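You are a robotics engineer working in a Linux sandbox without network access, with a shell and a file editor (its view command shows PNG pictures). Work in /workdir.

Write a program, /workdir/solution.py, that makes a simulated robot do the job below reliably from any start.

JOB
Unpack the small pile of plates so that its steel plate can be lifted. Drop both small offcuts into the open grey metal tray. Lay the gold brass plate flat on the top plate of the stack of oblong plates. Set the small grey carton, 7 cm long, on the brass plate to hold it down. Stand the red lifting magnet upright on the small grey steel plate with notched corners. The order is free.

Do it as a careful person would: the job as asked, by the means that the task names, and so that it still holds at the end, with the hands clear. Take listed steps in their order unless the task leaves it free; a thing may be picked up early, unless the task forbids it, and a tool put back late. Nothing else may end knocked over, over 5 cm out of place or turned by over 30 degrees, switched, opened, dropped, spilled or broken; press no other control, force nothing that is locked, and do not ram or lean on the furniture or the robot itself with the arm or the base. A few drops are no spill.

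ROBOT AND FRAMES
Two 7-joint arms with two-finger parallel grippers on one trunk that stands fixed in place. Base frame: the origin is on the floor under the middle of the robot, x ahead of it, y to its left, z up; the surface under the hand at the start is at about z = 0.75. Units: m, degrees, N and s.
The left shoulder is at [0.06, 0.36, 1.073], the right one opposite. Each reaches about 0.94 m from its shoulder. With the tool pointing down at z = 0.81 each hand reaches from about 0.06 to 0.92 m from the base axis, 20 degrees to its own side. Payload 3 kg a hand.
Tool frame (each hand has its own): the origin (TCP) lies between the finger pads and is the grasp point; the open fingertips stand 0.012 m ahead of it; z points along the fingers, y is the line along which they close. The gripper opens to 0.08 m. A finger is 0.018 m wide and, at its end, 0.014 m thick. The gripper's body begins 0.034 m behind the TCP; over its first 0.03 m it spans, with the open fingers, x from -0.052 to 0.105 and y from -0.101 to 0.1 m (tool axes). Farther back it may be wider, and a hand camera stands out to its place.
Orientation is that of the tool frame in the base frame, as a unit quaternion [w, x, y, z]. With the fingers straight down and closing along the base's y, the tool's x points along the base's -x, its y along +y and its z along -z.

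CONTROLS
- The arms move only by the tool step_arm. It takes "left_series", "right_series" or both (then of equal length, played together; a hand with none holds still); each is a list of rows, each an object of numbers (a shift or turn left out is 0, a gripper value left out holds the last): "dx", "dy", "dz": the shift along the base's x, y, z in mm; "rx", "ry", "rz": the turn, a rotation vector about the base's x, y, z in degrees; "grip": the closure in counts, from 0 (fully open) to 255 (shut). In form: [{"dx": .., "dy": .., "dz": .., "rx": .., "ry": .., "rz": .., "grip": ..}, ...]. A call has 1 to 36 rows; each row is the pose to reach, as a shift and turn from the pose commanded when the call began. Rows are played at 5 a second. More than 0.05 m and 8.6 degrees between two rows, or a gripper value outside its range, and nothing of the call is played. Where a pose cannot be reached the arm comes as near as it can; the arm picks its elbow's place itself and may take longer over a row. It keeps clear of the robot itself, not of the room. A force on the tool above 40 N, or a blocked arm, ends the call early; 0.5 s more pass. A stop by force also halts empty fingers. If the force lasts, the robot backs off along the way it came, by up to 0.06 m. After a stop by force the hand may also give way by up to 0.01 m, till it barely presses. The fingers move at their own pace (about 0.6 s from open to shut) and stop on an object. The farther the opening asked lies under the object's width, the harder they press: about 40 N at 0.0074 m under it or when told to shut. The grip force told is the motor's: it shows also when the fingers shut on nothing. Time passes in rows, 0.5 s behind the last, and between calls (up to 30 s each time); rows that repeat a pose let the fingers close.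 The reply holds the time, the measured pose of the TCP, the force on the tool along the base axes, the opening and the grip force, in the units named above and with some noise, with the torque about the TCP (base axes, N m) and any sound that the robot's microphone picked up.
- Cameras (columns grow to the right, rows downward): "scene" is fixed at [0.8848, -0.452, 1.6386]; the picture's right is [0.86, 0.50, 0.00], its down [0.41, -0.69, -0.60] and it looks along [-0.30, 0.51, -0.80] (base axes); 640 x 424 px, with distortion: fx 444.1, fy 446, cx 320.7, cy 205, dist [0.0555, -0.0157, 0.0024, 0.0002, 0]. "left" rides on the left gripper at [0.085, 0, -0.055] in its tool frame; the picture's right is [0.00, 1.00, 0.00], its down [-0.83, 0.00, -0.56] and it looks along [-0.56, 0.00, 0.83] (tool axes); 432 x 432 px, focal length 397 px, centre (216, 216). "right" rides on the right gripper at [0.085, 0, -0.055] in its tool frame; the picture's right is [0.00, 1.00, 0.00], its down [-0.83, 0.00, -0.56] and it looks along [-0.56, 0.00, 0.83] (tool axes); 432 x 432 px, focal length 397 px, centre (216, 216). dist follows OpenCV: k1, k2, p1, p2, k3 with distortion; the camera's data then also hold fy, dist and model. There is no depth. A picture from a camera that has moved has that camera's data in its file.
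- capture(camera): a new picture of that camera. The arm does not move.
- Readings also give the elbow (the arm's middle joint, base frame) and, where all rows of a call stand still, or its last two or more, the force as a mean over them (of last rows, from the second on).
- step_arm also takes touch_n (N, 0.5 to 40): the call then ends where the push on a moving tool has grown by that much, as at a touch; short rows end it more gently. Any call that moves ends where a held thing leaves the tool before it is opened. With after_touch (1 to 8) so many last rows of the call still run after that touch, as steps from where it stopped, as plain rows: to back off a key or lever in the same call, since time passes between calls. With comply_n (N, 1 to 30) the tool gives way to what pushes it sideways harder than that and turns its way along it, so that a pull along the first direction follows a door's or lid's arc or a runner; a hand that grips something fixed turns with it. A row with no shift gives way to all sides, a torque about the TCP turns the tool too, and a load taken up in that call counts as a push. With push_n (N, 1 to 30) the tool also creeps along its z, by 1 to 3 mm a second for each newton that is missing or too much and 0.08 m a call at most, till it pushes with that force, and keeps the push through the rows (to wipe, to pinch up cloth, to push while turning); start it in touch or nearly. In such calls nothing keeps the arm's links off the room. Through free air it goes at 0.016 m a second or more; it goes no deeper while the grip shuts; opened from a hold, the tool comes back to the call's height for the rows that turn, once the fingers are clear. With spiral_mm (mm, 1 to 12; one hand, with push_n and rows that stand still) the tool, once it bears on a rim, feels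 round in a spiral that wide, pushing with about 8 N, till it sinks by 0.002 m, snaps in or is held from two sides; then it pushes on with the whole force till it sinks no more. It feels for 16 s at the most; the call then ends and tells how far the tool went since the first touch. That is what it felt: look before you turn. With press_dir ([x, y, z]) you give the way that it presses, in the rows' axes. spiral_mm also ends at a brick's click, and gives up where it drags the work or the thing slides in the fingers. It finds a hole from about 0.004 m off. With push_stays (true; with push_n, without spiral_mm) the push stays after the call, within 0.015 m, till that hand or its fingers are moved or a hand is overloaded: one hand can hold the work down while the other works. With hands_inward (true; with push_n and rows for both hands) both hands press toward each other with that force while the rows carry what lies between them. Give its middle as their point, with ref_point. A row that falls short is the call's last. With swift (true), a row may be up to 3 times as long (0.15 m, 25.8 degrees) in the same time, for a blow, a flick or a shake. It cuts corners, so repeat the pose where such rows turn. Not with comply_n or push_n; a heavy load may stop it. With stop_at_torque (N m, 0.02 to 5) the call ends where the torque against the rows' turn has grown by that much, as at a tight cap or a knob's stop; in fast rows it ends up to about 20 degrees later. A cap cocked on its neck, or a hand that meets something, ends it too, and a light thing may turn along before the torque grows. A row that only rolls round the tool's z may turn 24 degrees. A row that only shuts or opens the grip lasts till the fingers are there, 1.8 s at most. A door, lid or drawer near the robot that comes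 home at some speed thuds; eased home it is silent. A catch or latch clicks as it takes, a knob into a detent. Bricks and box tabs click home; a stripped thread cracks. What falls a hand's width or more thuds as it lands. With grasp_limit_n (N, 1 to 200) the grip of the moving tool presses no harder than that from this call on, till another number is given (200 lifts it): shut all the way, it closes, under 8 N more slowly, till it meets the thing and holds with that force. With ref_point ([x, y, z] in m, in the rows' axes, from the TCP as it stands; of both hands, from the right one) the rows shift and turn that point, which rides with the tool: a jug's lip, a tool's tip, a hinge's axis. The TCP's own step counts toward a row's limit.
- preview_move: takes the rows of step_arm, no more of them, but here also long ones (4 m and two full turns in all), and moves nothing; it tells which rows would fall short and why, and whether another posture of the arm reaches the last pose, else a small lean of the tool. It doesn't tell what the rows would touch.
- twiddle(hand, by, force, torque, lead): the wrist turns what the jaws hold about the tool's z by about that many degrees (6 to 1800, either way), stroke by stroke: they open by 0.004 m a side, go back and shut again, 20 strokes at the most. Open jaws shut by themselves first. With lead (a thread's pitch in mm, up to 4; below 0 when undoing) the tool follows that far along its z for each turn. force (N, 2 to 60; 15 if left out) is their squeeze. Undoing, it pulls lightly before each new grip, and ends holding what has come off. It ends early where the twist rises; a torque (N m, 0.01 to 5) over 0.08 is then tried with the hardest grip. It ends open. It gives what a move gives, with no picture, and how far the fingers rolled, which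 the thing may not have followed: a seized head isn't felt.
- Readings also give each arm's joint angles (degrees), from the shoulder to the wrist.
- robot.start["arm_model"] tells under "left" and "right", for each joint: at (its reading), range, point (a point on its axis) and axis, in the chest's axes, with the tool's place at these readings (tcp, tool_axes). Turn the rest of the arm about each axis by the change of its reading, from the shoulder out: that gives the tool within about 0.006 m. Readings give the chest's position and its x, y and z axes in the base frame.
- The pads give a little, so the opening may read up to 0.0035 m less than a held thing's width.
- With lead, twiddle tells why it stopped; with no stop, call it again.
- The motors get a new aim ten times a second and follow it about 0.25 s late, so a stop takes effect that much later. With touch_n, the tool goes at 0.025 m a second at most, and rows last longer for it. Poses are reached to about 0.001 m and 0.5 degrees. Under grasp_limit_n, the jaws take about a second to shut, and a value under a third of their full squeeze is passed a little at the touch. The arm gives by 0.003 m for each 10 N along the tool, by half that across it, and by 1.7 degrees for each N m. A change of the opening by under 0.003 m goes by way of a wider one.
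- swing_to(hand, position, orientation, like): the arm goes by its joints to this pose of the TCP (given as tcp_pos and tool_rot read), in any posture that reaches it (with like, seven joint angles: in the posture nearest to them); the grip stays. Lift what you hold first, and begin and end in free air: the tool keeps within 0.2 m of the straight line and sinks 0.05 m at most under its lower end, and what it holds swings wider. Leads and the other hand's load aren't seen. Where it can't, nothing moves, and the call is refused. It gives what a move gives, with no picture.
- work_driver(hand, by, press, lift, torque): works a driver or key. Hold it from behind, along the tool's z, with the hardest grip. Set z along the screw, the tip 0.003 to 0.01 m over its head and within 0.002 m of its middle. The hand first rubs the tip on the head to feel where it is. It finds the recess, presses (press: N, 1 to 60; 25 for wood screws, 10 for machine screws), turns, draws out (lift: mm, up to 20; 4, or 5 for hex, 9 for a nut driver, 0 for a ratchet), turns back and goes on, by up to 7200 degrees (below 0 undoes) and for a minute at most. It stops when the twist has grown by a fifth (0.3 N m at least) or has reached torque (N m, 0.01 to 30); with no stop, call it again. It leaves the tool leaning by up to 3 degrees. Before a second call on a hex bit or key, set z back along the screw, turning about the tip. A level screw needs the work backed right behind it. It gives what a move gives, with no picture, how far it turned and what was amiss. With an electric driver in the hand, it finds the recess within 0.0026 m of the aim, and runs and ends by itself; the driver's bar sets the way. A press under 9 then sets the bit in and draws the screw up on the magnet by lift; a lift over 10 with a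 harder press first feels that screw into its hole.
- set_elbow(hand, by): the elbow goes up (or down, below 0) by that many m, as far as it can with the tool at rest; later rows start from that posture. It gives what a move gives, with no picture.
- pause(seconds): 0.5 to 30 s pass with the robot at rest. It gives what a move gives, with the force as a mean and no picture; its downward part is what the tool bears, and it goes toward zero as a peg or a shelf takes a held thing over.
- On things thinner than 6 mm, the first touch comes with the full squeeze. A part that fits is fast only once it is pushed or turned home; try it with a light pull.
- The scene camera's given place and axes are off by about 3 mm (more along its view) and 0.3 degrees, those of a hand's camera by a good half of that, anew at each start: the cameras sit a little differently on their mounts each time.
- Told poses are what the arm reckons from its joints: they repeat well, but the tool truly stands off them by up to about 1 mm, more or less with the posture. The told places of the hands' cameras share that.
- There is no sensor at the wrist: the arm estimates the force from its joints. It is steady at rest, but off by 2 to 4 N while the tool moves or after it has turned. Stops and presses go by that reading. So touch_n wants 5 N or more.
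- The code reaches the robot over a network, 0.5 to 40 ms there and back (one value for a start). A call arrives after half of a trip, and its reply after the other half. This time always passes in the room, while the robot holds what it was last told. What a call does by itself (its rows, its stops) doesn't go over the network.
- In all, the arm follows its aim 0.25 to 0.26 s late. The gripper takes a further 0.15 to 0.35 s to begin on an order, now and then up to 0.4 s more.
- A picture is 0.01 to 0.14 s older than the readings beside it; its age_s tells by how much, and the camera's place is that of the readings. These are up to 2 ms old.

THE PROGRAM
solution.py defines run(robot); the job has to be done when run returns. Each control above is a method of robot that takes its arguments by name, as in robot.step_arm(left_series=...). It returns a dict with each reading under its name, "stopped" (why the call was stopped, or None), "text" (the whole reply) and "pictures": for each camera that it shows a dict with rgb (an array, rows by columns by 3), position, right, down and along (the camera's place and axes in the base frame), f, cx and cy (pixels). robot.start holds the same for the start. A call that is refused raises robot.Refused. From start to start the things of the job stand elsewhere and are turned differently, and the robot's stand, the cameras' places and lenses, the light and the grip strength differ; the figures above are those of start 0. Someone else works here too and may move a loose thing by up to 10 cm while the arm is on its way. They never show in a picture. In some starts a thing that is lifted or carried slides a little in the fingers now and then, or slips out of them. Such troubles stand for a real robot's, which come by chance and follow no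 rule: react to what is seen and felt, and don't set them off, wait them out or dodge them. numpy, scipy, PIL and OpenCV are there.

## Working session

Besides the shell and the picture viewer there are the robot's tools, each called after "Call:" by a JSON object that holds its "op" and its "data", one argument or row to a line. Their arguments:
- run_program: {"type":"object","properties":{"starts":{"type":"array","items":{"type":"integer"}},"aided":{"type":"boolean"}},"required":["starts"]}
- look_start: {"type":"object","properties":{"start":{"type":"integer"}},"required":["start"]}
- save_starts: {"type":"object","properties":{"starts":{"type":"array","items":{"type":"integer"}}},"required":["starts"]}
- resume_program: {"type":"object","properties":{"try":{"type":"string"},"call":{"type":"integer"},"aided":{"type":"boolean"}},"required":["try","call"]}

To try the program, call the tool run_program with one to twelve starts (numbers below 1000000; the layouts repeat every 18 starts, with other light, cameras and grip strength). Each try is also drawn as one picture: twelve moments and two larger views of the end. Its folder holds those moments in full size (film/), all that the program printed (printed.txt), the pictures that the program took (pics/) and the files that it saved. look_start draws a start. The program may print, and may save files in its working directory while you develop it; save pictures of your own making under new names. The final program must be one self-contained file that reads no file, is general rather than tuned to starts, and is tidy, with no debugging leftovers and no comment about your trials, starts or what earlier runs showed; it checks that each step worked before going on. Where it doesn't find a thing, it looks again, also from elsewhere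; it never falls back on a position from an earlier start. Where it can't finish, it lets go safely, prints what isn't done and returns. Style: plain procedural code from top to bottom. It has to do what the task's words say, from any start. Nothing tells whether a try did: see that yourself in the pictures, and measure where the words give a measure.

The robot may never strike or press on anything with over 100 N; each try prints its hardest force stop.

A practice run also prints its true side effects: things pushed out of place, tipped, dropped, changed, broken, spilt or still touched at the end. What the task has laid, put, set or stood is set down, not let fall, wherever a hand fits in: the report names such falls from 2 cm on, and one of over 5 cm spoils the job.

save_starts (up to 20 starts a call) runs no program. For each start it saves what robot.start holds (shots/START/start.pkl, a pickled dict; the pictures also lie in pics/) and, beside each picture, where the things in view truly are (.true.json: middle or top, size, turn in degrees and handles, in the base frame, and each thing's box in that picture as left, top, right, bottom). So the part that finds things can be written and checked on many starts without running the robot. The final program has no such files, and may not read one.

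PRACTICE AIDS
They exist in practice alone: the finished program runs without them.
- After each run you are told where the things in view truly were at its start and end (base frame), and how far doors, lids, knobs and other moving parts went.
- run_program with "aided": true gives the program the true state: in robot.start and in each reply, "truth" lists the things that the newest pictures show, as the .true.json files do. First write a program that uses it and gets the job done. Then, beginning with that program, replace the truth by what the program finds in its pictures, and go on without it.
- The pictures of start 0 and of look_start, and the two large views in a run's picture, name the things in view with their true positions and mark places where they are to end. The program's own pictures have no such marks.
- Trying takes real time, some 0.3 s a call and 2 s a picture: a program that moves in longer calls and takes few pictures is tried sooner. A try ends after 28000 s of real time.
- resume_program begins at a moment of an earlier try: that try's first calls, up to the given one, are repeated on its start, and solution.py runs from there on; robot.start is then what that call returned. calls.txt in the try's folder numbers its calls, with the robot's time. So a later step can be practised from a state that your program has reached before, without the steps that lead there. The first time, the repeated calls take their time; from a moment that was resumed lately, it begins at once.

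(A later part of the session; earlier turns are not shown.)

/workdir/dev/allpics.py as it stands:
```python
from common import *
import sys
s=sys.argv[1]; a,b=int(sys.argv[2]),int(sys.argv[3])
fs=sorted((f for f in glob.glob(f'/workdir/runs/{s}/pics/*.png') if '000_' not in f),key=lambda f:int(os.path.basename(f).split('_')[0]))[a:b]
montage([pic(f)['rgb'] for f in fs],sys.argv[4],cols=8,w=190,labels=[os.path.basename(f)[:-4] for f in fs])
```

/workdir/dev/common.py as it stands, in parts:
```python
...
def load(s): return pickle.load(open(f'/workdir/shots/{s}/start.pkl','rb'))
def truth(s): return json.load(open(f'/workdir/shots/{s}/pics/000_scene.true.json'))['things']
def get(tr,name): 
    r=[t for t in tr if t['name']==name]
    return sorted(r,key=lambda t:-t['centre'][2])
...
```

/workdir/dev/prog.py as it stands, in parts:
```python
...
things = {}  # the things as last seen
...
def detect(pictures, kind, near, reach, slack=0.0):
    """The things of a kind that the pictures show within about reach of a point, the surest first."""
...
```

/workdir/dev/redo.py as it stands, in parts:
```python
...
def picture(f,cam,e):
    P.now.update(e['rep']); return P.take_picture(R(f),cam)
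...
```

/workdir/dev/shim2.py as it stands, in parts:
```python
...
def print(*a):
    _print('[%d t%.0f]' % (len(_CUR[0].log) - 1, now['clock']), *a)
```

View /tmp/a.png

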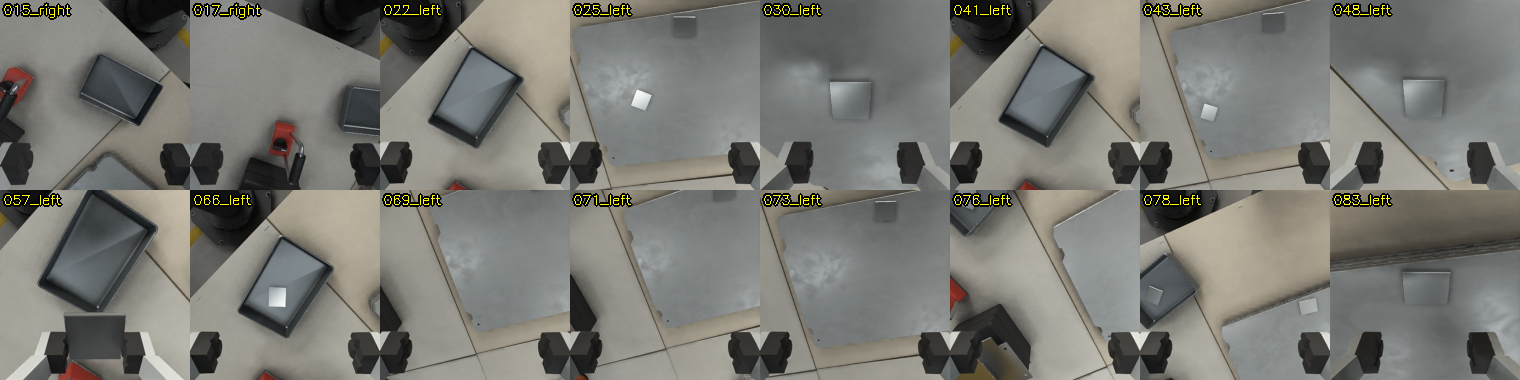

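View /tmp/b.png

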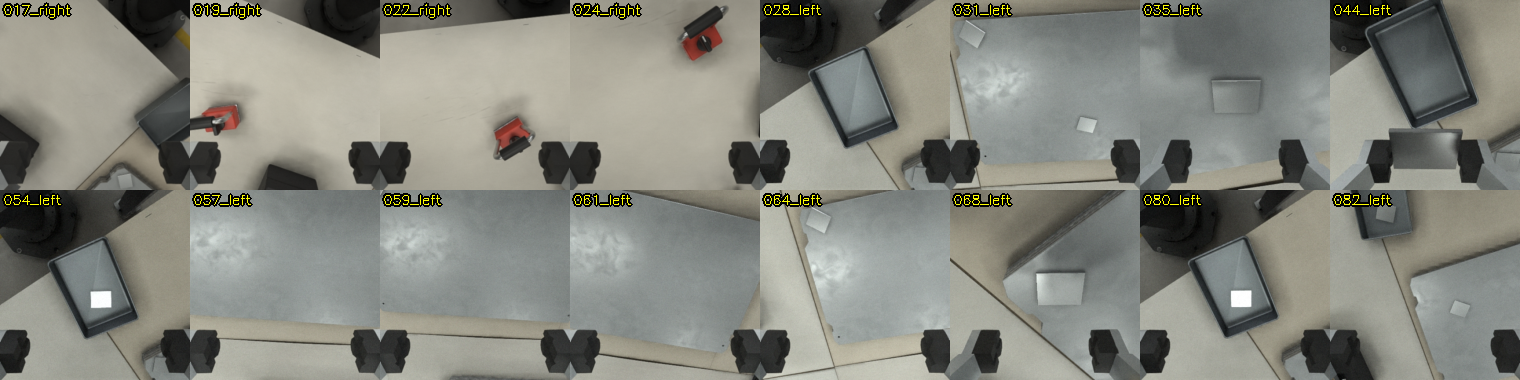

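View /tmp/c.png

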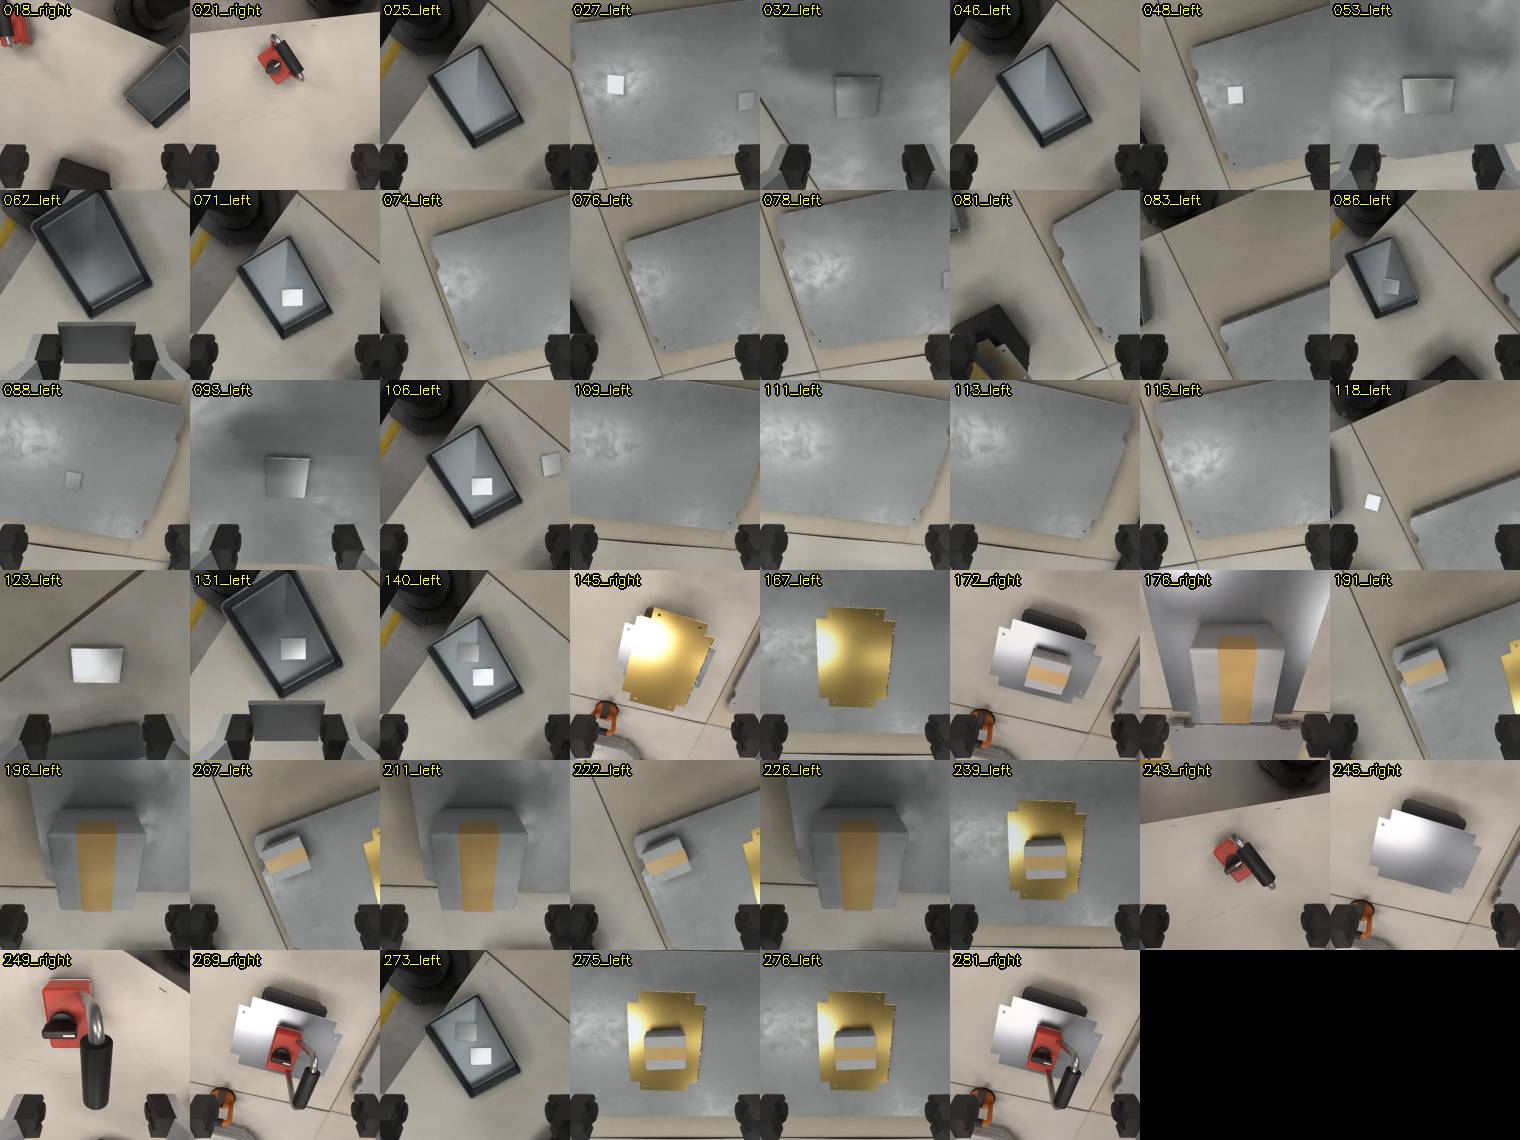

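Call:
{"op": "run_program", "data": {
  "starts": [110,111,112,113,114,115,116,117,4318,77265]
}}

```text
start 110: the program ran to its end; ended at 311 s after 200 calls; force stops 0; side effects: none; picture: runs/014_start110/film.png
truly, at the start (base frame, m): aluminium offcut middle [0.711, 0.129, 0.778], turned -53.0 degrees; scrap tray middle [0.44, -0.096, 0.77], turned -156.0 degrees; aluminium offcut middle [0.814, 0.273, 0.778], turned 46.0 degrees; brass cover plate middle [0.73, -0.2, 0.932], turned 0.0 degrees; oblong aluminium plate middle [0.715, 0.327, 0.775], turned -90.0 degrees; lifting magnet middle [0.467, -0.51, 0.818], turned -25.0 degrees; steel cover plate middle [0.73, -0.2, 0.886], turned -90.0 degrees; square carton middle [0.73, -0.2, 0.862], turned -90.0 degrees; lifting magnet switch middle [0.462, -0.523, 0.809], turned to 0.0 degrees (shut 0.0, open 90.0); tall tool case middle [0.73, -0.2, 0.795], turned -90.0 degrees
truly, at the end (base frame, m): scrap tray middle [0.44, -0.096, 0.77], turned -156.0 degrees; aluminium offcut middle [0.414, -0.108, 0.755], turned -52.0 degrees; brass cover plate middle [0.709, 0.323, 0.777], turned 0.0 degrees; oblong aluminium plate middle [0.715, 0.327, 0.775], turned -90.0 degrees; small carton middle [0.71, 0.323, 0.8], turned -89.0 degrees; lifting magnet middle [0.729, -0.195, 0.954], turned -1.0 degrees; steel cover plate middle [0.73, -0.2, 0.886], turned -90.0 degrees; oblong aluminium plate middle [0.716, 0.327, 0.772], turned -90.0 degrees; oblong aluminium plate middle [0.716, 0.326, 0.769], turned -90.0 degrees; oblong aluminium plate middle [0.716, 0.326, 0.763], turned -90.0 degrees; oblong aluminium plate middle [0.716, 0.327, 0.76], turned -90.0 degrees; oblong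 aluminium plate middle [0.717, 0.328, 0.757], turned -90.0 degrees; oblong aluminium plate middle [0.716, 0.327, 0.754], turned -90.0 degrees; oblong aluminium plate middle [0.716, 0.326, 0.751], turned -90.0 degrees
truly, parts that move: lifting magnet switch turns from 0 (shut) to 90 (open) degrees: 0 at the start, 0 to 0 on the way, 0 at the end; suction lifter lever turns from 0 (shut) to 55 (open) degrees: -0 at the start, -0 to -0 on the way, -0 at the end
Trying again: the load slipped out of the fingers
Trying again: the load slipped out of the fingers
Trying again: the fingers did not get the offcut
Not done: offcuts into the tray (the hand has no room at the offcut)
Done: brass plate onto the stack
Done: carton onto the brass plate
Done: magnet onto the steel plate
Done: hands clear

start 111: the program ran to its end; ended at 256 s after 156 calls; force stops 0; side effects: none; picture: runs/014_start111/film.png
truly, at the start (base frame, m): aluminium offcut middle [0.673, 0.224, 0.778], turned 52.0 degrees; scrap tray middle [0.393, -0.06, 0.77], turned 173.0 degrees; aluminium offcut middle [0.786, 0.266, 0.778], turned 33.0 degrees; brass cover plate middle [0.73, -0.2, 0.932], turned 0.0 degrees; oblong aluminium plate middle [0.716, 0.327, 0.775], turned -90.0 degrees; small carton middle [0.73, -0.2, 0.909], turned -90.0 degrees; lifting magnet middle [0.351, -0.202, 0.818], turned 47.0 degrees; steel cover plate middle [0.73, -0.2, 0.886], turned -90.0 degrees; tall tool case middle [0.73, -0.2, 0.795], turned -90.0 degrees; oblong aluminium plate middle [0.716, 0.327, 0.772], turned -90.0 degrees; lifting magnet switch middle [0.361, -0.21, 0.809], turned to 0.0 degrees (shut 0.0, open 90.0); oblong aluminium plate middle [0.716, 0.326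, 0.769], turned -90.0 degrees; oblong aluminium plate middle [0.716, 0.327, 0.766], turned -90.0 degrees; oblong aluminium plate middle [0.716, 0.326, 0.763], turned -90.0 degrees; oblong aluminium plate middle [0.716, 0.327, 0.76], turned -90.0 degrees; oblong aluminium plate middle [0.717, 0.328, 0.757], turned -90.0 degrees
truly, at the end (base frame, m): aluminium offcut middle [0.36, -0.056, 0.755], turned 35.0 degrees; scrap tray middle [0.393, -0.06, 0.77], turned 173.0 degrees; aluminium offcut middle [0.417, -0.063, 0.755], turned -95.0 degrees; brass cover plate middle [0.714, 0.323, 0.777], turned 0.0 degrees; oblong aluminium plate middle [0.716, 0.327, 0.775], turned -90.0 degrees; small carton middle [0.715, 0.321, 0.8], turned -90.0 degrees; lifting magnet middle [0.731, -0.195, 0.954], turned -1.0 degrees; steel cover plate middle [0.73, -0.2, 0.886], turned -90.0 degrees; oblong aluminium plate middle [0.716, 0.327, 0.772], turned -90.0 degrees; oblong aluminium plate middle [0.716, 0.326, 0.769], turned -90.0 degrees; oblong aluminium plate middle [0.716, 0.327, 0.766], turned -90.0 degrees; oblong aluminium plate middle [0.716, 0.326, 0.763], turned -90.0 degrees; oblong aluminium plate middle [0.716, 0.327, 0.76], turned -90.0 degrees; oblong aluminium plate middle [0.717, 0.327, 0.757], turned -90.0 degrees; oblong aluminium plate middle [0.716, 0.326, 0.751], turned -90.0 degrees
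truly, parts that move: lifting magnet switch turns from 0 (shut) to 90 (open) degrees: 0 at the start, 0 to 0 on the way, 0 at the end; suction lifter lever turns from 0 (shut) to 55 (open) degrees: -0 at the start, -0 to -0 on the way, -0 at the end
Done: offcuts into the tray
Done: brass plate onto the stack
Done: carton onto the brass plate
Done: magnet onto the steel plate
Done: hands clear

start 112: the program ran to its end; ended at 321 s after 208 calls; force stops 0; side effects: none; picture: runs/014_start112/film.png
truly, at the start (base frame, m): aluminium offcut middle [0.747, 0.133, 0.778], turned -178.0 degrees; scrap tray middle [0.54, -0.043, 0.77], turned -169.0 degrees; aluminium offcut middle [0.575, 0.316, 0.778], turned -128.0 degrees; brass cover plate middle [0.73, -0.15, 0.932], turned 0.0 degrees; oblong aluminium plate middle [0.715, 0.377, 0.775], turned -90.0 degrees; lifting magnet middle [0.472, -0.336, 0.818], turned 60.0 degrees; steel cover plate middle [0.73, -0.15, 0.886], turned -90.0 degrees; lifting magnet switch middle [0.483, -0.343, 0.809], turned to 0.0 degrees (shut 0.0, open 90.0); square carton middle [0.73, -0.15, 0.862], turned -90.0 degrees
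truly, at the end (base frame, m): aluminium offcut middle [0.51, -0.049, 0.755], turned 137.0 degrees; scrap tray middle [0.54, -0.043, 0.77], turned -169.0 degrees; aluminium offcut middle [0.568, -0.04, 0.755], turned -113.0 degrees; brass cover plate middle [0.718, 0.326, 0.777], turned 0.0 degrees; oblong aluminium plate middle [0.716, 0.377, 0.775], turned -90.0 degrees; small carton middle [0.715, 0.326, 0.8], turned -90.0 degrees; lifting magnet middle [0.729, -0.142, 0.954], turned 0.0 degrees; steel cover plate middle [0.73, -0.15, 0.886], turned -90.0 degrees; oblong aluminium plate middle [0.716, 0.377, 0.772], turned -90.0 degrees; oblong aluminium plate middle [0.716, 0.376, 0.769], turned -90.0 degrees; oblong aluminium plate middle [0.716, 0.378, 0.766], turned -90.0 degrees; oblong aluminium plate middle [0.716, 0.377, 0.76], turned -90.0 degrees; oblong aluminium plate middle [0.717, 0.378, 0.757], turned -90.0 degrees; oblong aluminium plate middle [0.716, 0.376, 0.751], turned -90.0 degrees
truly, parts that move: lifting magnet switch turns from 0 (shut) to 90 (open) degrees: 0 at the start, 0 to 0 on the way, 0 at the end; suction lifter lever turns from 0 (shut) to 55 (open) degrees: -0 at the start, -0 to -0 on the way, -0 at the end
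Trying again: the fingers did not get the offcut
Trying again: the load slipped out of the fingers
Trying again: the load slipped out of the fingers
Trying again: the load slipped out of the fingers
Done: offcuts into the tray
Done: brass plate onto the stack
Done: carton onto the brass plate
Done: magnet onto the steel plate
Done: hands clear

start 113: the program ran to its end; ended at 263 s after 167 calls; force stops 0; side effects: none; picture: runs/014_start113/film.png
truly, at the start (base frame, m): aluminium offcut middle [0.67, 0.224, 0.778], turned -176.0 degrees; scrap tray middle [0.455, -0.077, 0.77], turned 171.0 degrees; aluminium offcut middle [0.574, 0.337, 0.778], turned -113.0 degrees; brass cover plate middle [0.73, -0.1, 0.932], turned 0.0 degrees; oblong aluminium plate middle [0.716, 0.427, 0.775], turned -90.0 degrees; lifting magnet middle [0.498, -0.393, 0.818], turned -168.0 degrees; steel cover plate middle [0.73, -0.1, 0.886], turned -90.0 degrees; square carton middle [0.73, -0.1, 0.862], turned -90.0 degrees; lifting magnet switch middle [0.495, -0.38, 0.809], turned to 0.0 degrees (shut 0.0, open 90.0)
truly, at the end (base frame, m): aluminium offcut middle [0.485, -0.083, 0.755], turned 134.0 degrees; scrap tray middle [0.455, -0.077, 0.77], turned 171.0 degrees; aluminium offcut middle [0.428, -0.075, 0.755], turned -141.0 degrees; brass cover plate middle [0.713, 0.42, 0.777], turned -2.0 degrees; oblong aluminium plate middle [0.716, 0.427, 0.775], turned -90.0 degrees; small carton middle [0.712, 0.415, 0.8], turned -90.0 degrees; lifting magnet middle [0.729, -0.105, 0.954], turned -180.0 degrees; steel cover plate middle [0.73, -0.1, 0.886], turned -90.0 degrees; oblong aluminium plate middle [0.716, 0.427, 0.772],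 turned -90.0 degrees; oblong aluminium plate middle [0.716, 0.426, 0.769], turned -90.0 degrees; oblong aluminium plate middle [0.716, 0.427, 0.766], turned -90.0 degrees; oblong aluminium plate middle [0.716, 0.426, 0.763], turned -90.0 degrees; oblong aluminium plate middle [0.716, 0.427, 0.76], turned -90.0 degrees; oblong aluminium plate middle [0.717, 0.427, 0.757], turned -90.0 degrees; oblong aluminium plate middle [0.716, 0.427, 0.754], turned -90.0 degrees; oblong aluminium plate middle [0.716, 0.426, 0.751], turned -90.0 degrees
truly, parts that move: lifting magnet switch turns from 0 (shut) to 90 (open) degrees: 0 at the start, 0 to 0 on the way, 0 at the end; suction lifter lever turns from 0 (shut) to 55 (open) degrees: -0 at the start, -0 to -0 on the way, -0 at the end
Done: offcuts into the tray
Done: brass plate onto the stack
Done: carton onto the brass plate
Done: magnet onto the steel plate
Done: hands clear

start 114: the program ran to its end; ended at 255 s after 158 calls; force stops 0; side effects: none; picture: runs/014_start114/film.png
truly, at the start (base frame, m): aluminium offcut middle [0.801, 0.236, 0.778], turned 104.0 degrees; scrap tray middle [0.538, -0.127, 0.77], turned 83.0 degrees; aluminium offcut middle [0.85, 0.196, 0.778], turned -80.0 degrees; brass cover plate middle [0.78, -0.2, 0.932], turned 0.0 degrees; oblong aluminium plate middle [0.766, 0.327, 0.775], turned -90.0 degrees; small carton middle [0.78, -0.2, 0.909], turned -90.0 degrees; lifting magnet middle [0.456, -0.272, 0.818], turned -175.0 degrees; steel cover plate middle [0.78, -0.2, 0.886], turned -90.0 degrees; square carton middle [0.78, -0.2, 0.862], turned -90.0 degrees; lifting magnet switch middle [0.455, -0.259, 0.809], turned to 0.0 degrees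 (shut 0.0, open 90.0); tall tool case middle [0.78, -0.2, 0.795], turned -90.0 degrees
truly, at the end (base frame, m): aluminium offcut middle [0.532, -0.158, 0.755], turned -17.0 degrees; scrap tray middle [0.538, -0.127, 0.77], turned 83.0 degrees; aluminium offcut middle [0.54, -0.099, 0.755], turned -149.0 degrees; brass cover plate middle [0.766, 0.323, 0.777], turned 1.0 degrees; oblong aluminium plate middle [0.766, 0.327, 0.775], turned -90.0 degrees; small carton middle [0.763, 0.322, 0.8], turned -90.0 degrees; lifting magnet middle [0.781, -0.208, 0.954], turned -180.0 degrees; steel cover plate middle [0.78, -0.2, 0.886], turned -90.0 degrees; oblong aluminium plate middle [0.766, 0.327, 0.772], turned -90.0 degrees; oblong aluminium plate middle [0.766, 0.326, 0.769], turned -90.0 degrees; oblong aluminium plate middle [0.766, 0.327, 0.766], turned -90.0 degrees
truly, parts that move: lifting magnet switch turns from 0 (shut) to 90 (open) degrees: 0 at the start, 0 to 0 on the way, 0 at the end; suction lifter lever turns from 0 (shut) to 55 (open) degrees: -0 at the start, -0 to -0 on the way, -0 at the end
Done: offcuts into the tray
Done: brass plate onto the stack
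Done: carton onto the brass plate
Done: magnet onto the steel plate
Done: hands clear

start 115: the program ran to its end; ended at 244 s after 158 calls; force stops 0; side effects: none; picture: runs/014_start115/film.png
truly, at the start (base frame, m): aluminium offcut middle [0.792, 0.261, 0.778], turned 16.0 degrees; scrap tray middle [0.378, 0.215, 0.77], turned 159.0 degrees; aluminium offcut middle [0.689, 0.28, 0.778], turned 72.0 degrees; brass cover plate middle [0.73, -0.1, 0.932], turned 0.0 degrees; oblong aluminium plate middle [0.716, 0.427, 0.775], turned -90.0 degrees; lifting magnet middle [0.398, -0.181, 0.818], turned 145.0 degrees; steel cover plate middle [0.73, -0.1, 0.886], turned -90.0 degrees; lifting magnet switch middle [0.406, -0.17, 0.809], turned to 0.0 degrees (shut 0.0, open 90.0); tall tool case middle [0.73, -0.1, 0.795], turned -90.0 degrees
truly, at the end (base frame, m): aluminium offcut middle [0.327, 0.236, 0.755], turned -14.0 degrees; scrap tray middle [0.378, 0.215, 0.77], turned 159.0 degrees; aluminium offcut middle [0.365, 0.234, 0.755], turned 76.0 degrees; brass cover plate middle [0.712, 0.426, 0.777], turned 1.0 degrees; oblong aluminium plate middle [0.716, 0.427, 0.775], turned -90.0 degrees; small carton middle [0.711, 0.425, 0.8], turned -90.0 degrees; lifting magnet middle [0.73, -0.105, 0.954], turned -180.0 degrees; steel cover plate middle [0.73, -0.1, 0.886], turned -90.0 degrees; oblong aluminium plate middle [0.716, 0.427, 0.772], turned -90.0 degrees; oblong aluminium plate middle [0.717, 0.426, 0.769], turned -90.0 degrees; oblong aluminium plate middle [0.716, 0.427, 0.766], turned -90.0 degrees; oblong aluminium plate middle [0.716, 0.426, 0.763], turned -90.0 degrees; oblong aluminium plate middle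 [0.716, 0.427, 0.76], turned -90.0 degrees; oblong aluminium plate middle [0.717, 0.428, 0.757], turned -90.0 degrees; oblong aluminium plate middle [0.716, 0.426, 0.751], turned -90.0 degrees
truly, parts that move: lifting magnet switch turns from 0 (shut) to 90 (open) degrees: 0 at the start, 0 to 0 on the way, 0 at the end; suction lifter lever turns from 0 (shut) to 55 (open) degrees: -0 at the start, -0 to -0 on the way, -0 at the end
Done: offcuts into the tray
Done: brass plate onto the stack
Done: carton onto the brass plate
Done: magnet onto the steel plate
Done: hands clear

start 116: the program ran to its end; ended at 406 s after 290 calls; force stops 0; side effects: none; picture: runs/014_start116/film.png
truly, at the start (base frame, m): aluminium offcut middle [0.618, 0.113, 0.778], turned 107.0 degrees; scrap tray middle [0.469, 0.001, 0.77], turned -85.0 degrees; aluminium offcut middle [0.809, 0.182, 0.778], turned -113.0 degrees; brass cover plate middle [0.78, -0.2, 0.932], turned 0.0 degrees; oblong aluminium plate middle [0.765, 0.327, 0.775], turned -90.0 degrees; small carton middle [0.78, -0.2, 0.909], turned -90.0 degrees; lifting magnet middle [0.611, -0.38, 0.818], turned -133.0 degrees; steel cover plate middle [0.78, -0.2, 0.886], turned -90.0 degrees; lifting magnet switch middle [0.601, -0.371, 0.809], turned to 0.0 degrees (shut 0.0, open 90.0); square carton middle [0.78, -0.2, 0.862], turned -90.0 degrees; oblong aluminium plate middle [0.766, 0.327, 0.772], turned -90.0 degrees; oblong aluminium plate middle [0.766, 0.326, 0.769], turned -90.0 degrees; oblong aluminium plate middle [0.766, 0.328, 0.766], turned -90.0 degrees; oblong aluminium plate middle [0.766, 0.327, 0.76], turned -90.0 degrees; oblong aluminium plate middle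 [0.767, 0.328, 0.757], turned -90.0 degrees; oblong aluminium plate middle [0.766, 0.327, 0.754], turned -90.0 degrees
truly, at the end (base frame, m): scrap tray middle [0.469, 0.001, 0.77], turned -85.0 degrees; brass cover plate middle [0.763, 0.325, 0.777], turned 0.0 degrees; oblong aluminium plate middle [0.766, 0.327, 0.775], turned -90.0 degrees; small carton middle [0.764, 0.324, 0.8], turned -90.0 degrees; lifting magnet middle [0.78, -0.205, 0.954], turned -179.0 degrees; steel cover plate middle [0.78, -0.2, 0.886], turned -90.0 degrees; oblong aluminium plate middle [0.766, 0.327, 0.772], turned -90.0 degrees; oblong aluminium plate middle [0.766, 0.326, 0.769], turned -90.0 degrees; oblong aluminium plate middle [0.766, 0.328, 0.766], turned -90.0 degrees
truly, parts that move: lifting magnet switch turns from 0 (shut) to 90 (open) degrees: 0 at the start, 0 to 0 on the way, 0 at the end; suction lifter lever turns from 0 (shut) to 55 (open) degrees: -0 at the start, -0 to -0 on the way, -0 at the end
Trying again: the load slipped out of the fingers
Trying again: the offcut is no longer as it was seen
Trying again: the offcut is no longer as it was seen
Trying again: the offcut is no longer as it was seen
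Trying again: the offcut is no longer as it was seen
Trying again: the offcut is no longer as it was seen
Trying again: the offcut is no longer as it was seen
Trying again: the offcut is no longer as it was seen
Trying again: the offcut is no longer as it was seen
Trying again: the offcut is no longer as it was seen
Trying again: the offcut is no longer as it was seen
Trying again: the offcut is no longer as it was seen
Done: offcuts into the tray
Done: brass plate onto the stack
Done: carton onto the brass plate
Done: magnet onto the steel plate
Done: hands clear

start 117: the program ran to its end; ended at 260 s after 164 calls; force stops 0; side effects: none; picture: runs/014_start117/film.png
truly, at the start (base frame, m): aluminium offcut middle [0.742, 0.167, 0.778], turned 46.0 degrees; scrap tray middle [0.483, -0.088, 0.77], turned -93.0 degrees; aluminium offcut middle [0.816, 0.401, 0.778], turned -64.0 degrees; brass cover plate middle [0.78, -0.15, 0.932], turned 0.0 degrees; oblong aluminium plate middle [0.765, 0.377, 0.775], turned -90.0 degrees; lifting magnet middle [0.549, -0.337, 0.818], turned -178.0 degrees; steel cover plate middle [0.78, -0.15, 0.886], turned -90.0 degrees; lifting magnet switch middle [0.549, -0.324, 0.809], turned to 0.0 degrees (shut 0.0, open 90.0); square carton middle [0.78, -0.15, 0.862], turned -90.0 degrees
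truly, at the end (base frame, m): aluminium offcut middle [0.481, -0.116, 0.755], turned 42.0 degrees; scrap tray middle [0.483, -0.088, 0.77], turned -93.0 degrees; aluminium offcut middle [0.485, -0.06, 0.755], turned -135.0 degrees; brass cover plate middle [0.766, 0.372, 0.777], turned 1.0 degrees; oblong aluminium plate middle [0.766, 0.377, 0.775], turned -90.0 degrees; small carton middle [0.765, 0.372, 0.8], turned -90.0 degrees; lifting magnet middle [0.779, -0.157, 0.954], turned -180.0 degrees; steel cover plate middle [0.78, -0.15, 0.886], turned -90.0 degrees; oblong aluminium plate middle [0.766, 0.377, 0.772], turned -90.0 degrees; oblong aluminium plate middle [0.766, 0.376, 0.769], turned -90.0 degrees; oblong aluminium plate middle [0.766, 0.378, 0.766], turned -90.0 degrees; oblong aluminium plate middle [0.767, 0.378, 0.757], turned -90.0 degrees
truly, parts that move: lifting magnet switch turns from 0 (shut) to 90 (open) degrees: 0 at the start, 0 to 0 on the way, 0 at the end; suction lifter lever turns from 0 (shut) to 55 (open) degrees: -0 at the start, -0 to -0 on the way, -0 at the end
Done: offcuts into the tray
Done: brass plate onto the stack
Done: carton onto the brass plate
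Done: magnet onto the steel plate
Done: hands clear

start 4318: the program ran to its end; ended at 272 s after 173 calls; force stops 0; side effects: none; picture: runs/014_start4318/film.png
truly, at the start (base frame, m): aluminium offcut middle [0.646, 0.291, 0.778], turned -79.0 degrees; scrap tray middle [0.394, 0.077, 0.77], turned 175.0 degrees; aluminium offcut middle [0.678, 0.188, 0.778], turned 111.0 degrees; brass cover plate middle [0.73, -0.15, 0.932], turned 0.0 degrees; oblong aluminium plate middle [0.716, 0.377, 0.775], turned -90.0 degrees; small carton middle [0.73, -0.15, 0.909], turned -90.0 degrees; lifting magnet middle [0.357, -0.192, 0.818], turned 59.0 degrees; steel cover plate middle [0.73, -0.15, 0.886], turned -90.0 degrees; lifting magnet switch middle [0.368, -0.199, 0.809], turned to 0.0 degrees (shut 0.0, open 90.0); square carton middle [0.73, -0.15, 0.862], turned -90.0 degrees; tall tool case middle [0.73, -0.15, 0.795], turned -90.0 degrees
truly, at the end (base frame, m): aluminium offcut middle [0.365, 0.08, 0.755], turned -132.0 degrees; scrap tray middle [0.394, 0.077, 0.77], turned 175.0 degrees; aluminium offcut middle [0.421, 0.075, 0.755], turned 51.0 degrees; brass cover plate middle [0.718, 0.373, 0.777], turned 0.0 degrees; oblong aluminium plate middle [0.716, 0.377, 0.775], turned -90.0 degrees; small carton middle [0.72, 0.374, 0.8], turned -91.0 degrees; lifting magnet middle [0.73, -0.143, 0.954], turned 1.0 degrees; steel cover plate middle [0.73, -0.15, 0.886], turned -90.0 degrees; oblong aluminium plate middle [0.716, 0.377, 0.772], turned -90.0 degrees; oblong aluminium plate middle [0.716, 0.376, 0.769], turned -90.0 degrees; oblong aluminium plate middle [0.716, 0.377, 0.766], turned -90.0 degrees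; oblong aluminium plate middle [0.716, 0.377, 0.76], turned -90.0 degrees; oblong aluminium plate middle [0.717, 0.377, 0.757], turned -90.0 degrees; oblong aluminium plate middle [0.716, 0.376, 0.751], turned -90.0 degrees
truly, parts that move: lifting magnet switch turns from 0 (shut) to 90 (open) degrees: 0 at the start, 0 to 0 on the way, 0 at the end; suction lifter lever turns from 0 (shut) to 55 (open) degrees: -0 at the start, -0 to -0 on the way, -0 at the end
Trying again: the load slipped out of the fingers
Done: offcuts into the tray
Done: brass plate onto the stack
Done: carton onto the brass plate
Done: magnet onto the steel plate
Done: hands clear

start 77265: the program ran to its end; ended at 263 s after 170 calls; force stops 0; side effects: none; picture: runs/014_start77265/film.png
truly, at the start (base frame, m): aluminium offcut middle [0.742, 0.167, 0.778], turned 46.0 degrees; scrap tray middle [0.483, -0.088, 0.77], turned -93.0 degrees; aluminium offcut middle [0.816, 0.401, 0.778], turned -64.0 degrees; brass cover plate middle [0.78, -0.15, 0.932], turned 0.0 degrees; oblong aluminium plate middle [0.766, 0.377, 0.775], turned -90.0 degrees; small carton middle [0.78, -0.15, 0.909], turned -90.0 degrees; lifting magnet middle [0.549, -0.337, 0.818], turned -178.0 degrees; steel cover plate middle [0.78, -0.15, 0.886], turned -90.0 degrees; lifting magnet switch middle [0.549, -0.324, 0.809], turned to 0.0 degrees (shut 0.0, open 90.0); square carton middle [0.78, -0.15, 0.862], turned -90.0 degrees
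truly, at the end (base frame, m): aluminium offcut middle [0.48, -0.117, 0.755], turned 42.0 degrees; scrap tray middle [0.483, -0.088, 0.77], turned -93.0 degrees; aluminium offcut middle [0.486, -0.06, 0.755], turned -135.0 degrees; brass cover plate middle [0.761, 0.372, 0.777], turned 0.0 degrees; oblong aluminium plate middle [0.766, 0.377, 0.775], turned -90.0 degrees; small carton middle [0.758, 0.373, 0.8], turned -90.0 degrees; lifting magnet middle [0.782, -0.156, 0.954], turned 180.0 degrees; steel cover plate middle [0.78, -0.15, 0.886], turned -90.0 degrees; oblong aluminium plate middle [0.766, 0.377, 0.772], turned -90.0 degrees; oblong aluminium plate middle [0.766, 0.376, 0.769], turned -90.0 degrees; oblong aluminium plate middle [0.766, 0.377, 0.766], turned -90.0 degrees; oblong aluminium plate middle [0.766, 0.376, 0.763], turned -90.0 degrees; oblong aluminium plate middle [0.766, 0.377, 0.76], turned -90.0 degrees; oblong aluminium plate middle [0.767, 0.377, 0.757], turned -90.0 degrees; oblong aluminium plate middle [0.766, 0.377, 0.754], turned -90.0 degrees; oblong aluminium plate middle [0.766, 0.376, 0.751], turned -90.0 degrees
truly, parts that move: lifting magnet switch turns from 0 (shut) to 90 (open) degrees: 0 at the start, 0 to 0 on the way, 0 at the end; suction lifter lever turns from 0 (shut) to 55 (open) degrees: -0 at the start, -0 to -0 on the way, -0 at the end
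Trying again: the carton is no longer as it was seen
Done: offcuts into the tray
Done: brass plate onto the stack
Done: carton onto the brass plate
Done: magnet onto the steel plate
Done: hands clear
```

```bash
cd /workdir/dev; python3 allpics.py 014_start110 8 40 /tmp/a.png; python3 allpics.py 014_start116 7 71 /tmp/b.png
```

```text
(no output)
```

View /tmp/a.png

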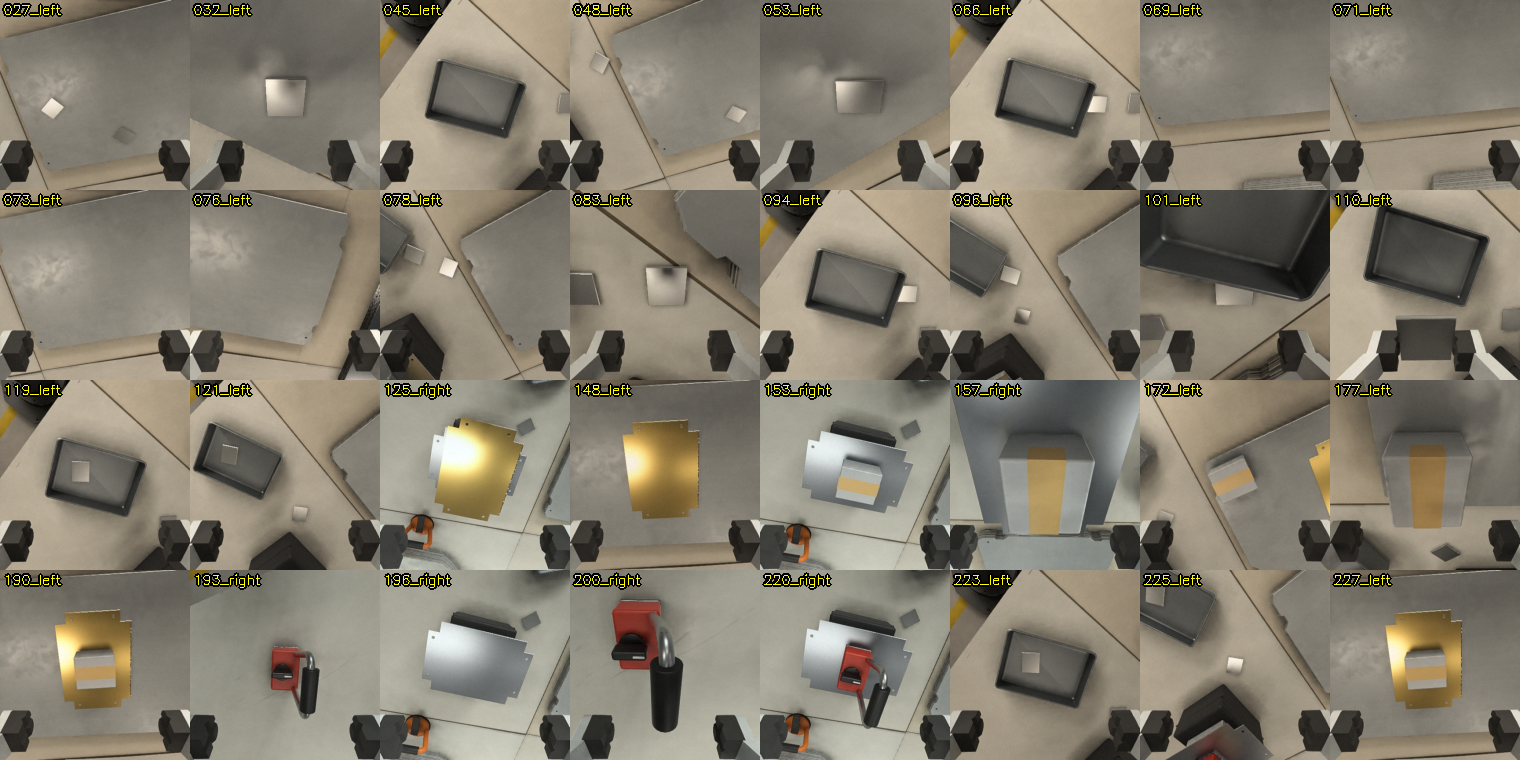

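View /tmp/b.png

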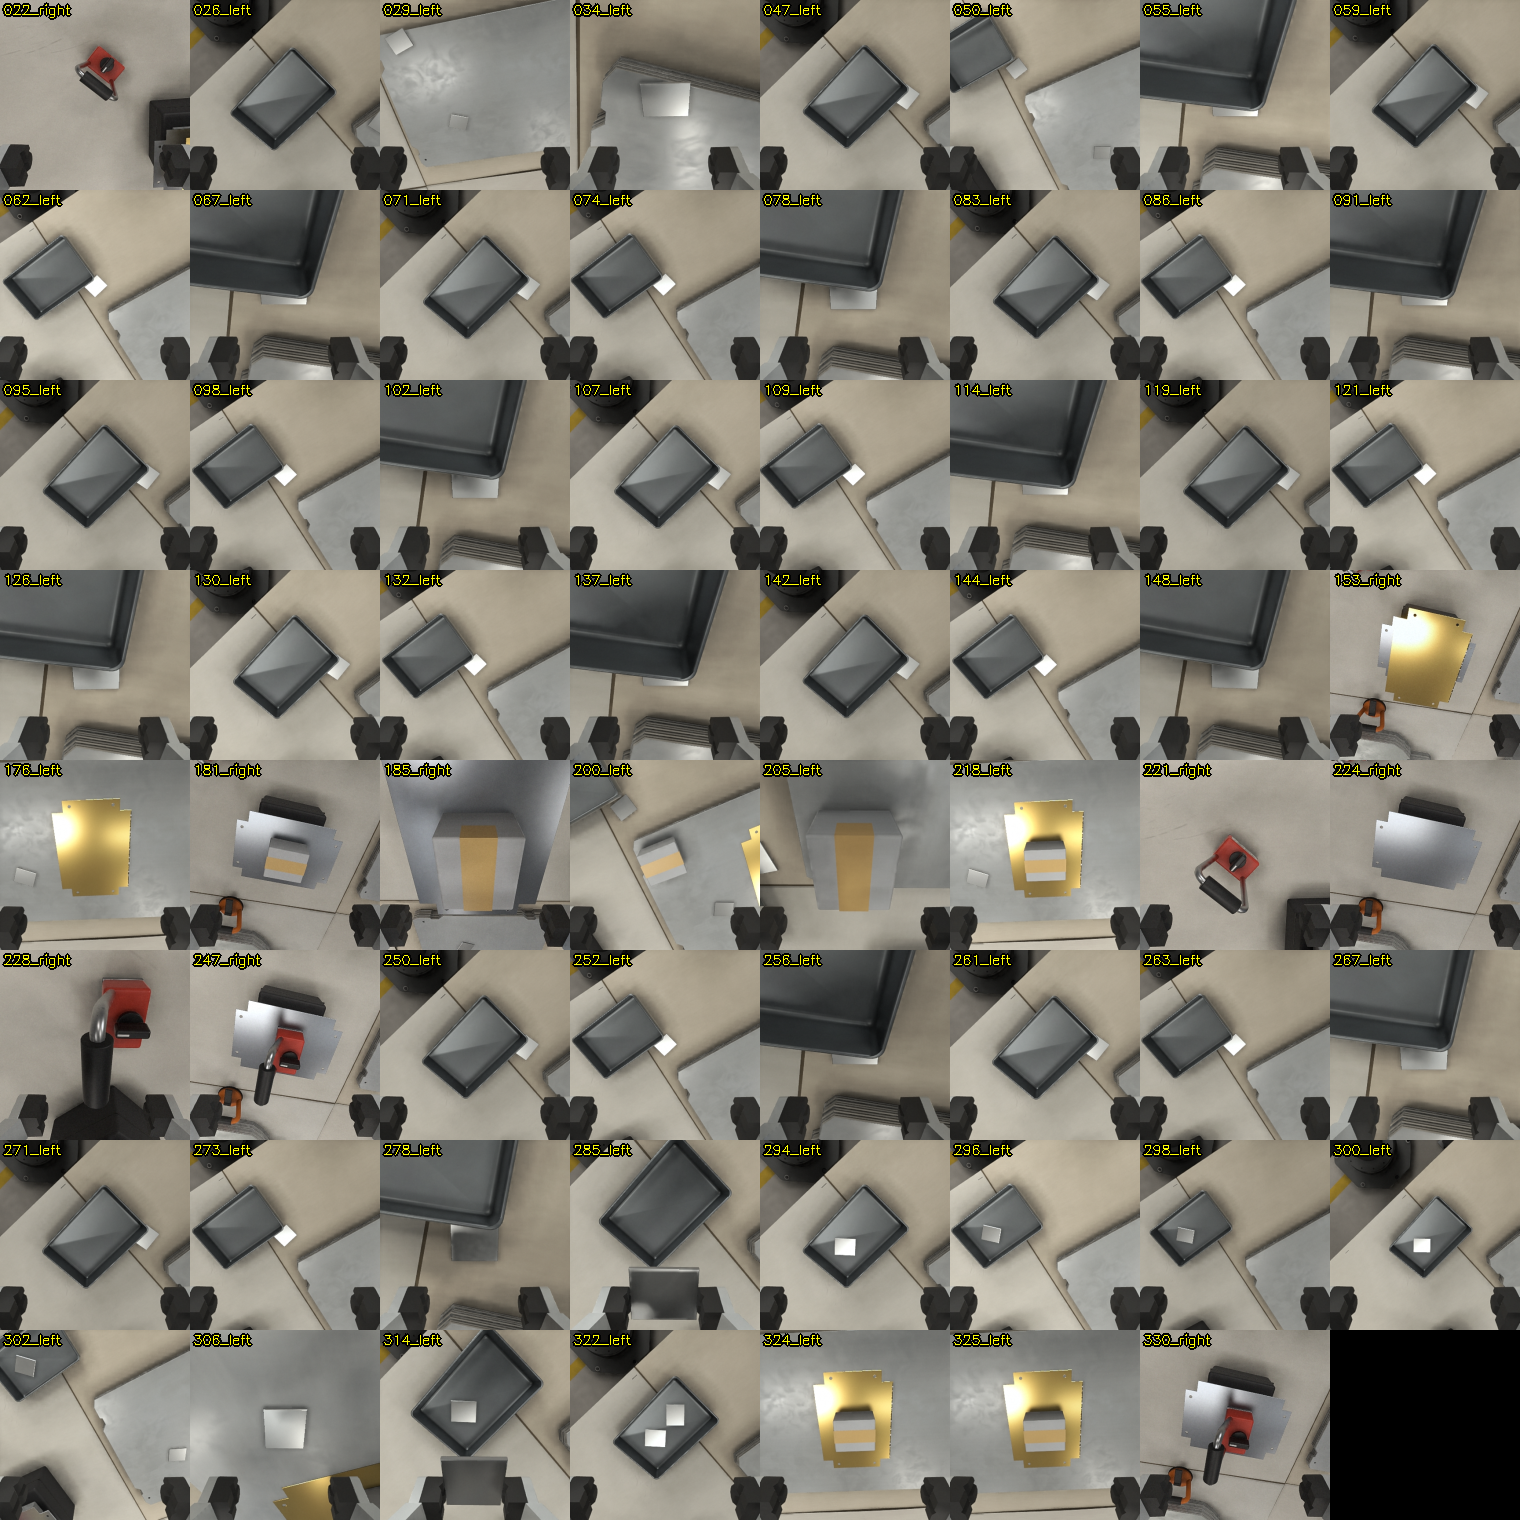

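```bash
cd /workdir/dev; cat redo.py; cat > d10.py <<'E'
from redo import *
import prog as P
def setup(stack,tray,pile,mag,brass_on_pile=True):
    P.things.clear()
    P.things['stack']=dict(kind='stack',at=np.r_[stack,.75],yaw=90); P.things['tray']=dict(kind='tray',at=np.r_[tray[:2],.75],yaw=tray[2])
    P.things['steel']=dict(kind='steel',at=np.r_[pile,P.STEEL_TOP],yaw=90); P.things['brass']=dict(kind='brass',at=np.r_[pile,P.PILE_TOP] if brass_on_pile else np.r_[stack,P.STACK_TOP],yaw=0)
    P.things['magnet']=dict(kind='magnet',at=np.r_[mag[:2],.75],yaw=mag[2])
if __name__=='__main__':
  setup((.715,.327),(.44,-.096,-156),(.73,-.2),(.467,-.51,-25))
  for f in ('096_left','121_left','225_left'):
    p=picture('/workdir/runs/014_start110/pics/%s.png'%f)
    for t in P.detect([p],'offcut',np.array([.55,-.02,.75]),.2): print(f,t['at'].round(3),round(t['yaw']),round(t['score'],2))
E
python3 d10.py
```

```text
"""offline re-detection helpers"""
from common import *
import importlib, prog as P
class R:
    def __init__(s,f): s.f=f
    def capture(s,camera): return {'pictures':{camera:pic(s.f)}}
def picture(f,cam,e):
    P.now.update(e['rep']); return P.take_picture(R(f),cam)
def draw(f,ts,col=(0,255,0)):
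    c=pic(f); im=c['rgb'].copy()
    for t in ts:
        for h,u0,v0,u1,v1 in P.KINDS[t['kind']]['edges']:
            for q in ((u0,v0),(u1,v1)):
                a=project(c,P.point_on(t,[*q,h])); cv2.circle(im,tuple(np.round(a).astype(int)),2,col,-1)
    return imTraceback (most recent call last):
  File "/workdir/dev/d10.py", line 11, in <module>
    p=picture('/workdir/runs/014_start110/pics/%s.png'%f)
TypeError: picture() missing 2 required positional arguments: 'cam' and 'e'
```

```bash
cd /workdir/dev; sed -i "s/def picture(f,cam,e):/def picture(f,cam='left',e=dict(rep=dict(left_finger_gap=.08,left_finger_force=0))):/" redo.py; python3 d10.py; python3 - <<'E'
from common import *
t=truth(2)
seen=set()
for s in range(18):
  for f in glob.glob(f'/workdir/shots/{s}/pics/*.true.json'):
    for o in json.load(open(f))['things']:
        if o['name'] not in seen and (s in (2,3,15)): seen.add(o['name']); print(s,o['name'],o.get('centre'),o.get('size'),o.get('yaw'))
E
```

```text
096_left [ 0.531 -0.042  0.75 ] 38 0.78
096_left [ 0.629 -0.081  0.75 ] 134 0.67
121_left [ 0.415 -0.106  0.754] 128 0.7
121_left [ 0.628 -0.081  0.75 ] 132 0.6
225_left [ 0.416 -0.108  0.754] 126 0.75
225_left [ 0.629 -0.082  0.75 ] 132 0.61
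2 aluminium offcut [0.711, 0.129, 0.778] [0.04, 0.034, 0.003] -53.0
2 scrap tray [0.44, -0.096, 0.77] [0.16, 0.11, 0.04] -156.0
2 brass cover plate [0.73, -0.2, 0.932] [0.2, 0.14, 0.001] 0.0
2 oblong aluminium plate [0.715, 0.327, 0.775] [0.548, 0.33, 0.003] -90.0
2 lifting magnet [0.467, -0.51, 0.818] [0.098, 0.064, 0.136] -25.0
2 steel cover plate [0.73, -0.2, 0.886] [0.2, 0.14, 0.002] -90.0
2 tall tool case [0.73, -0.2, 0.795] [0.14, 0.16, 0.09] -90.0
3 lifting magnet switch [0.361, -0.21, 0.809] None None
3 square carton [0.73, -0.2, 0.862] [0.1, 0.1, 0.045] -90.0
15 small carton [0.73, -0.2, 0.909] [0.07, 0.06, 0.045] -90.0
```

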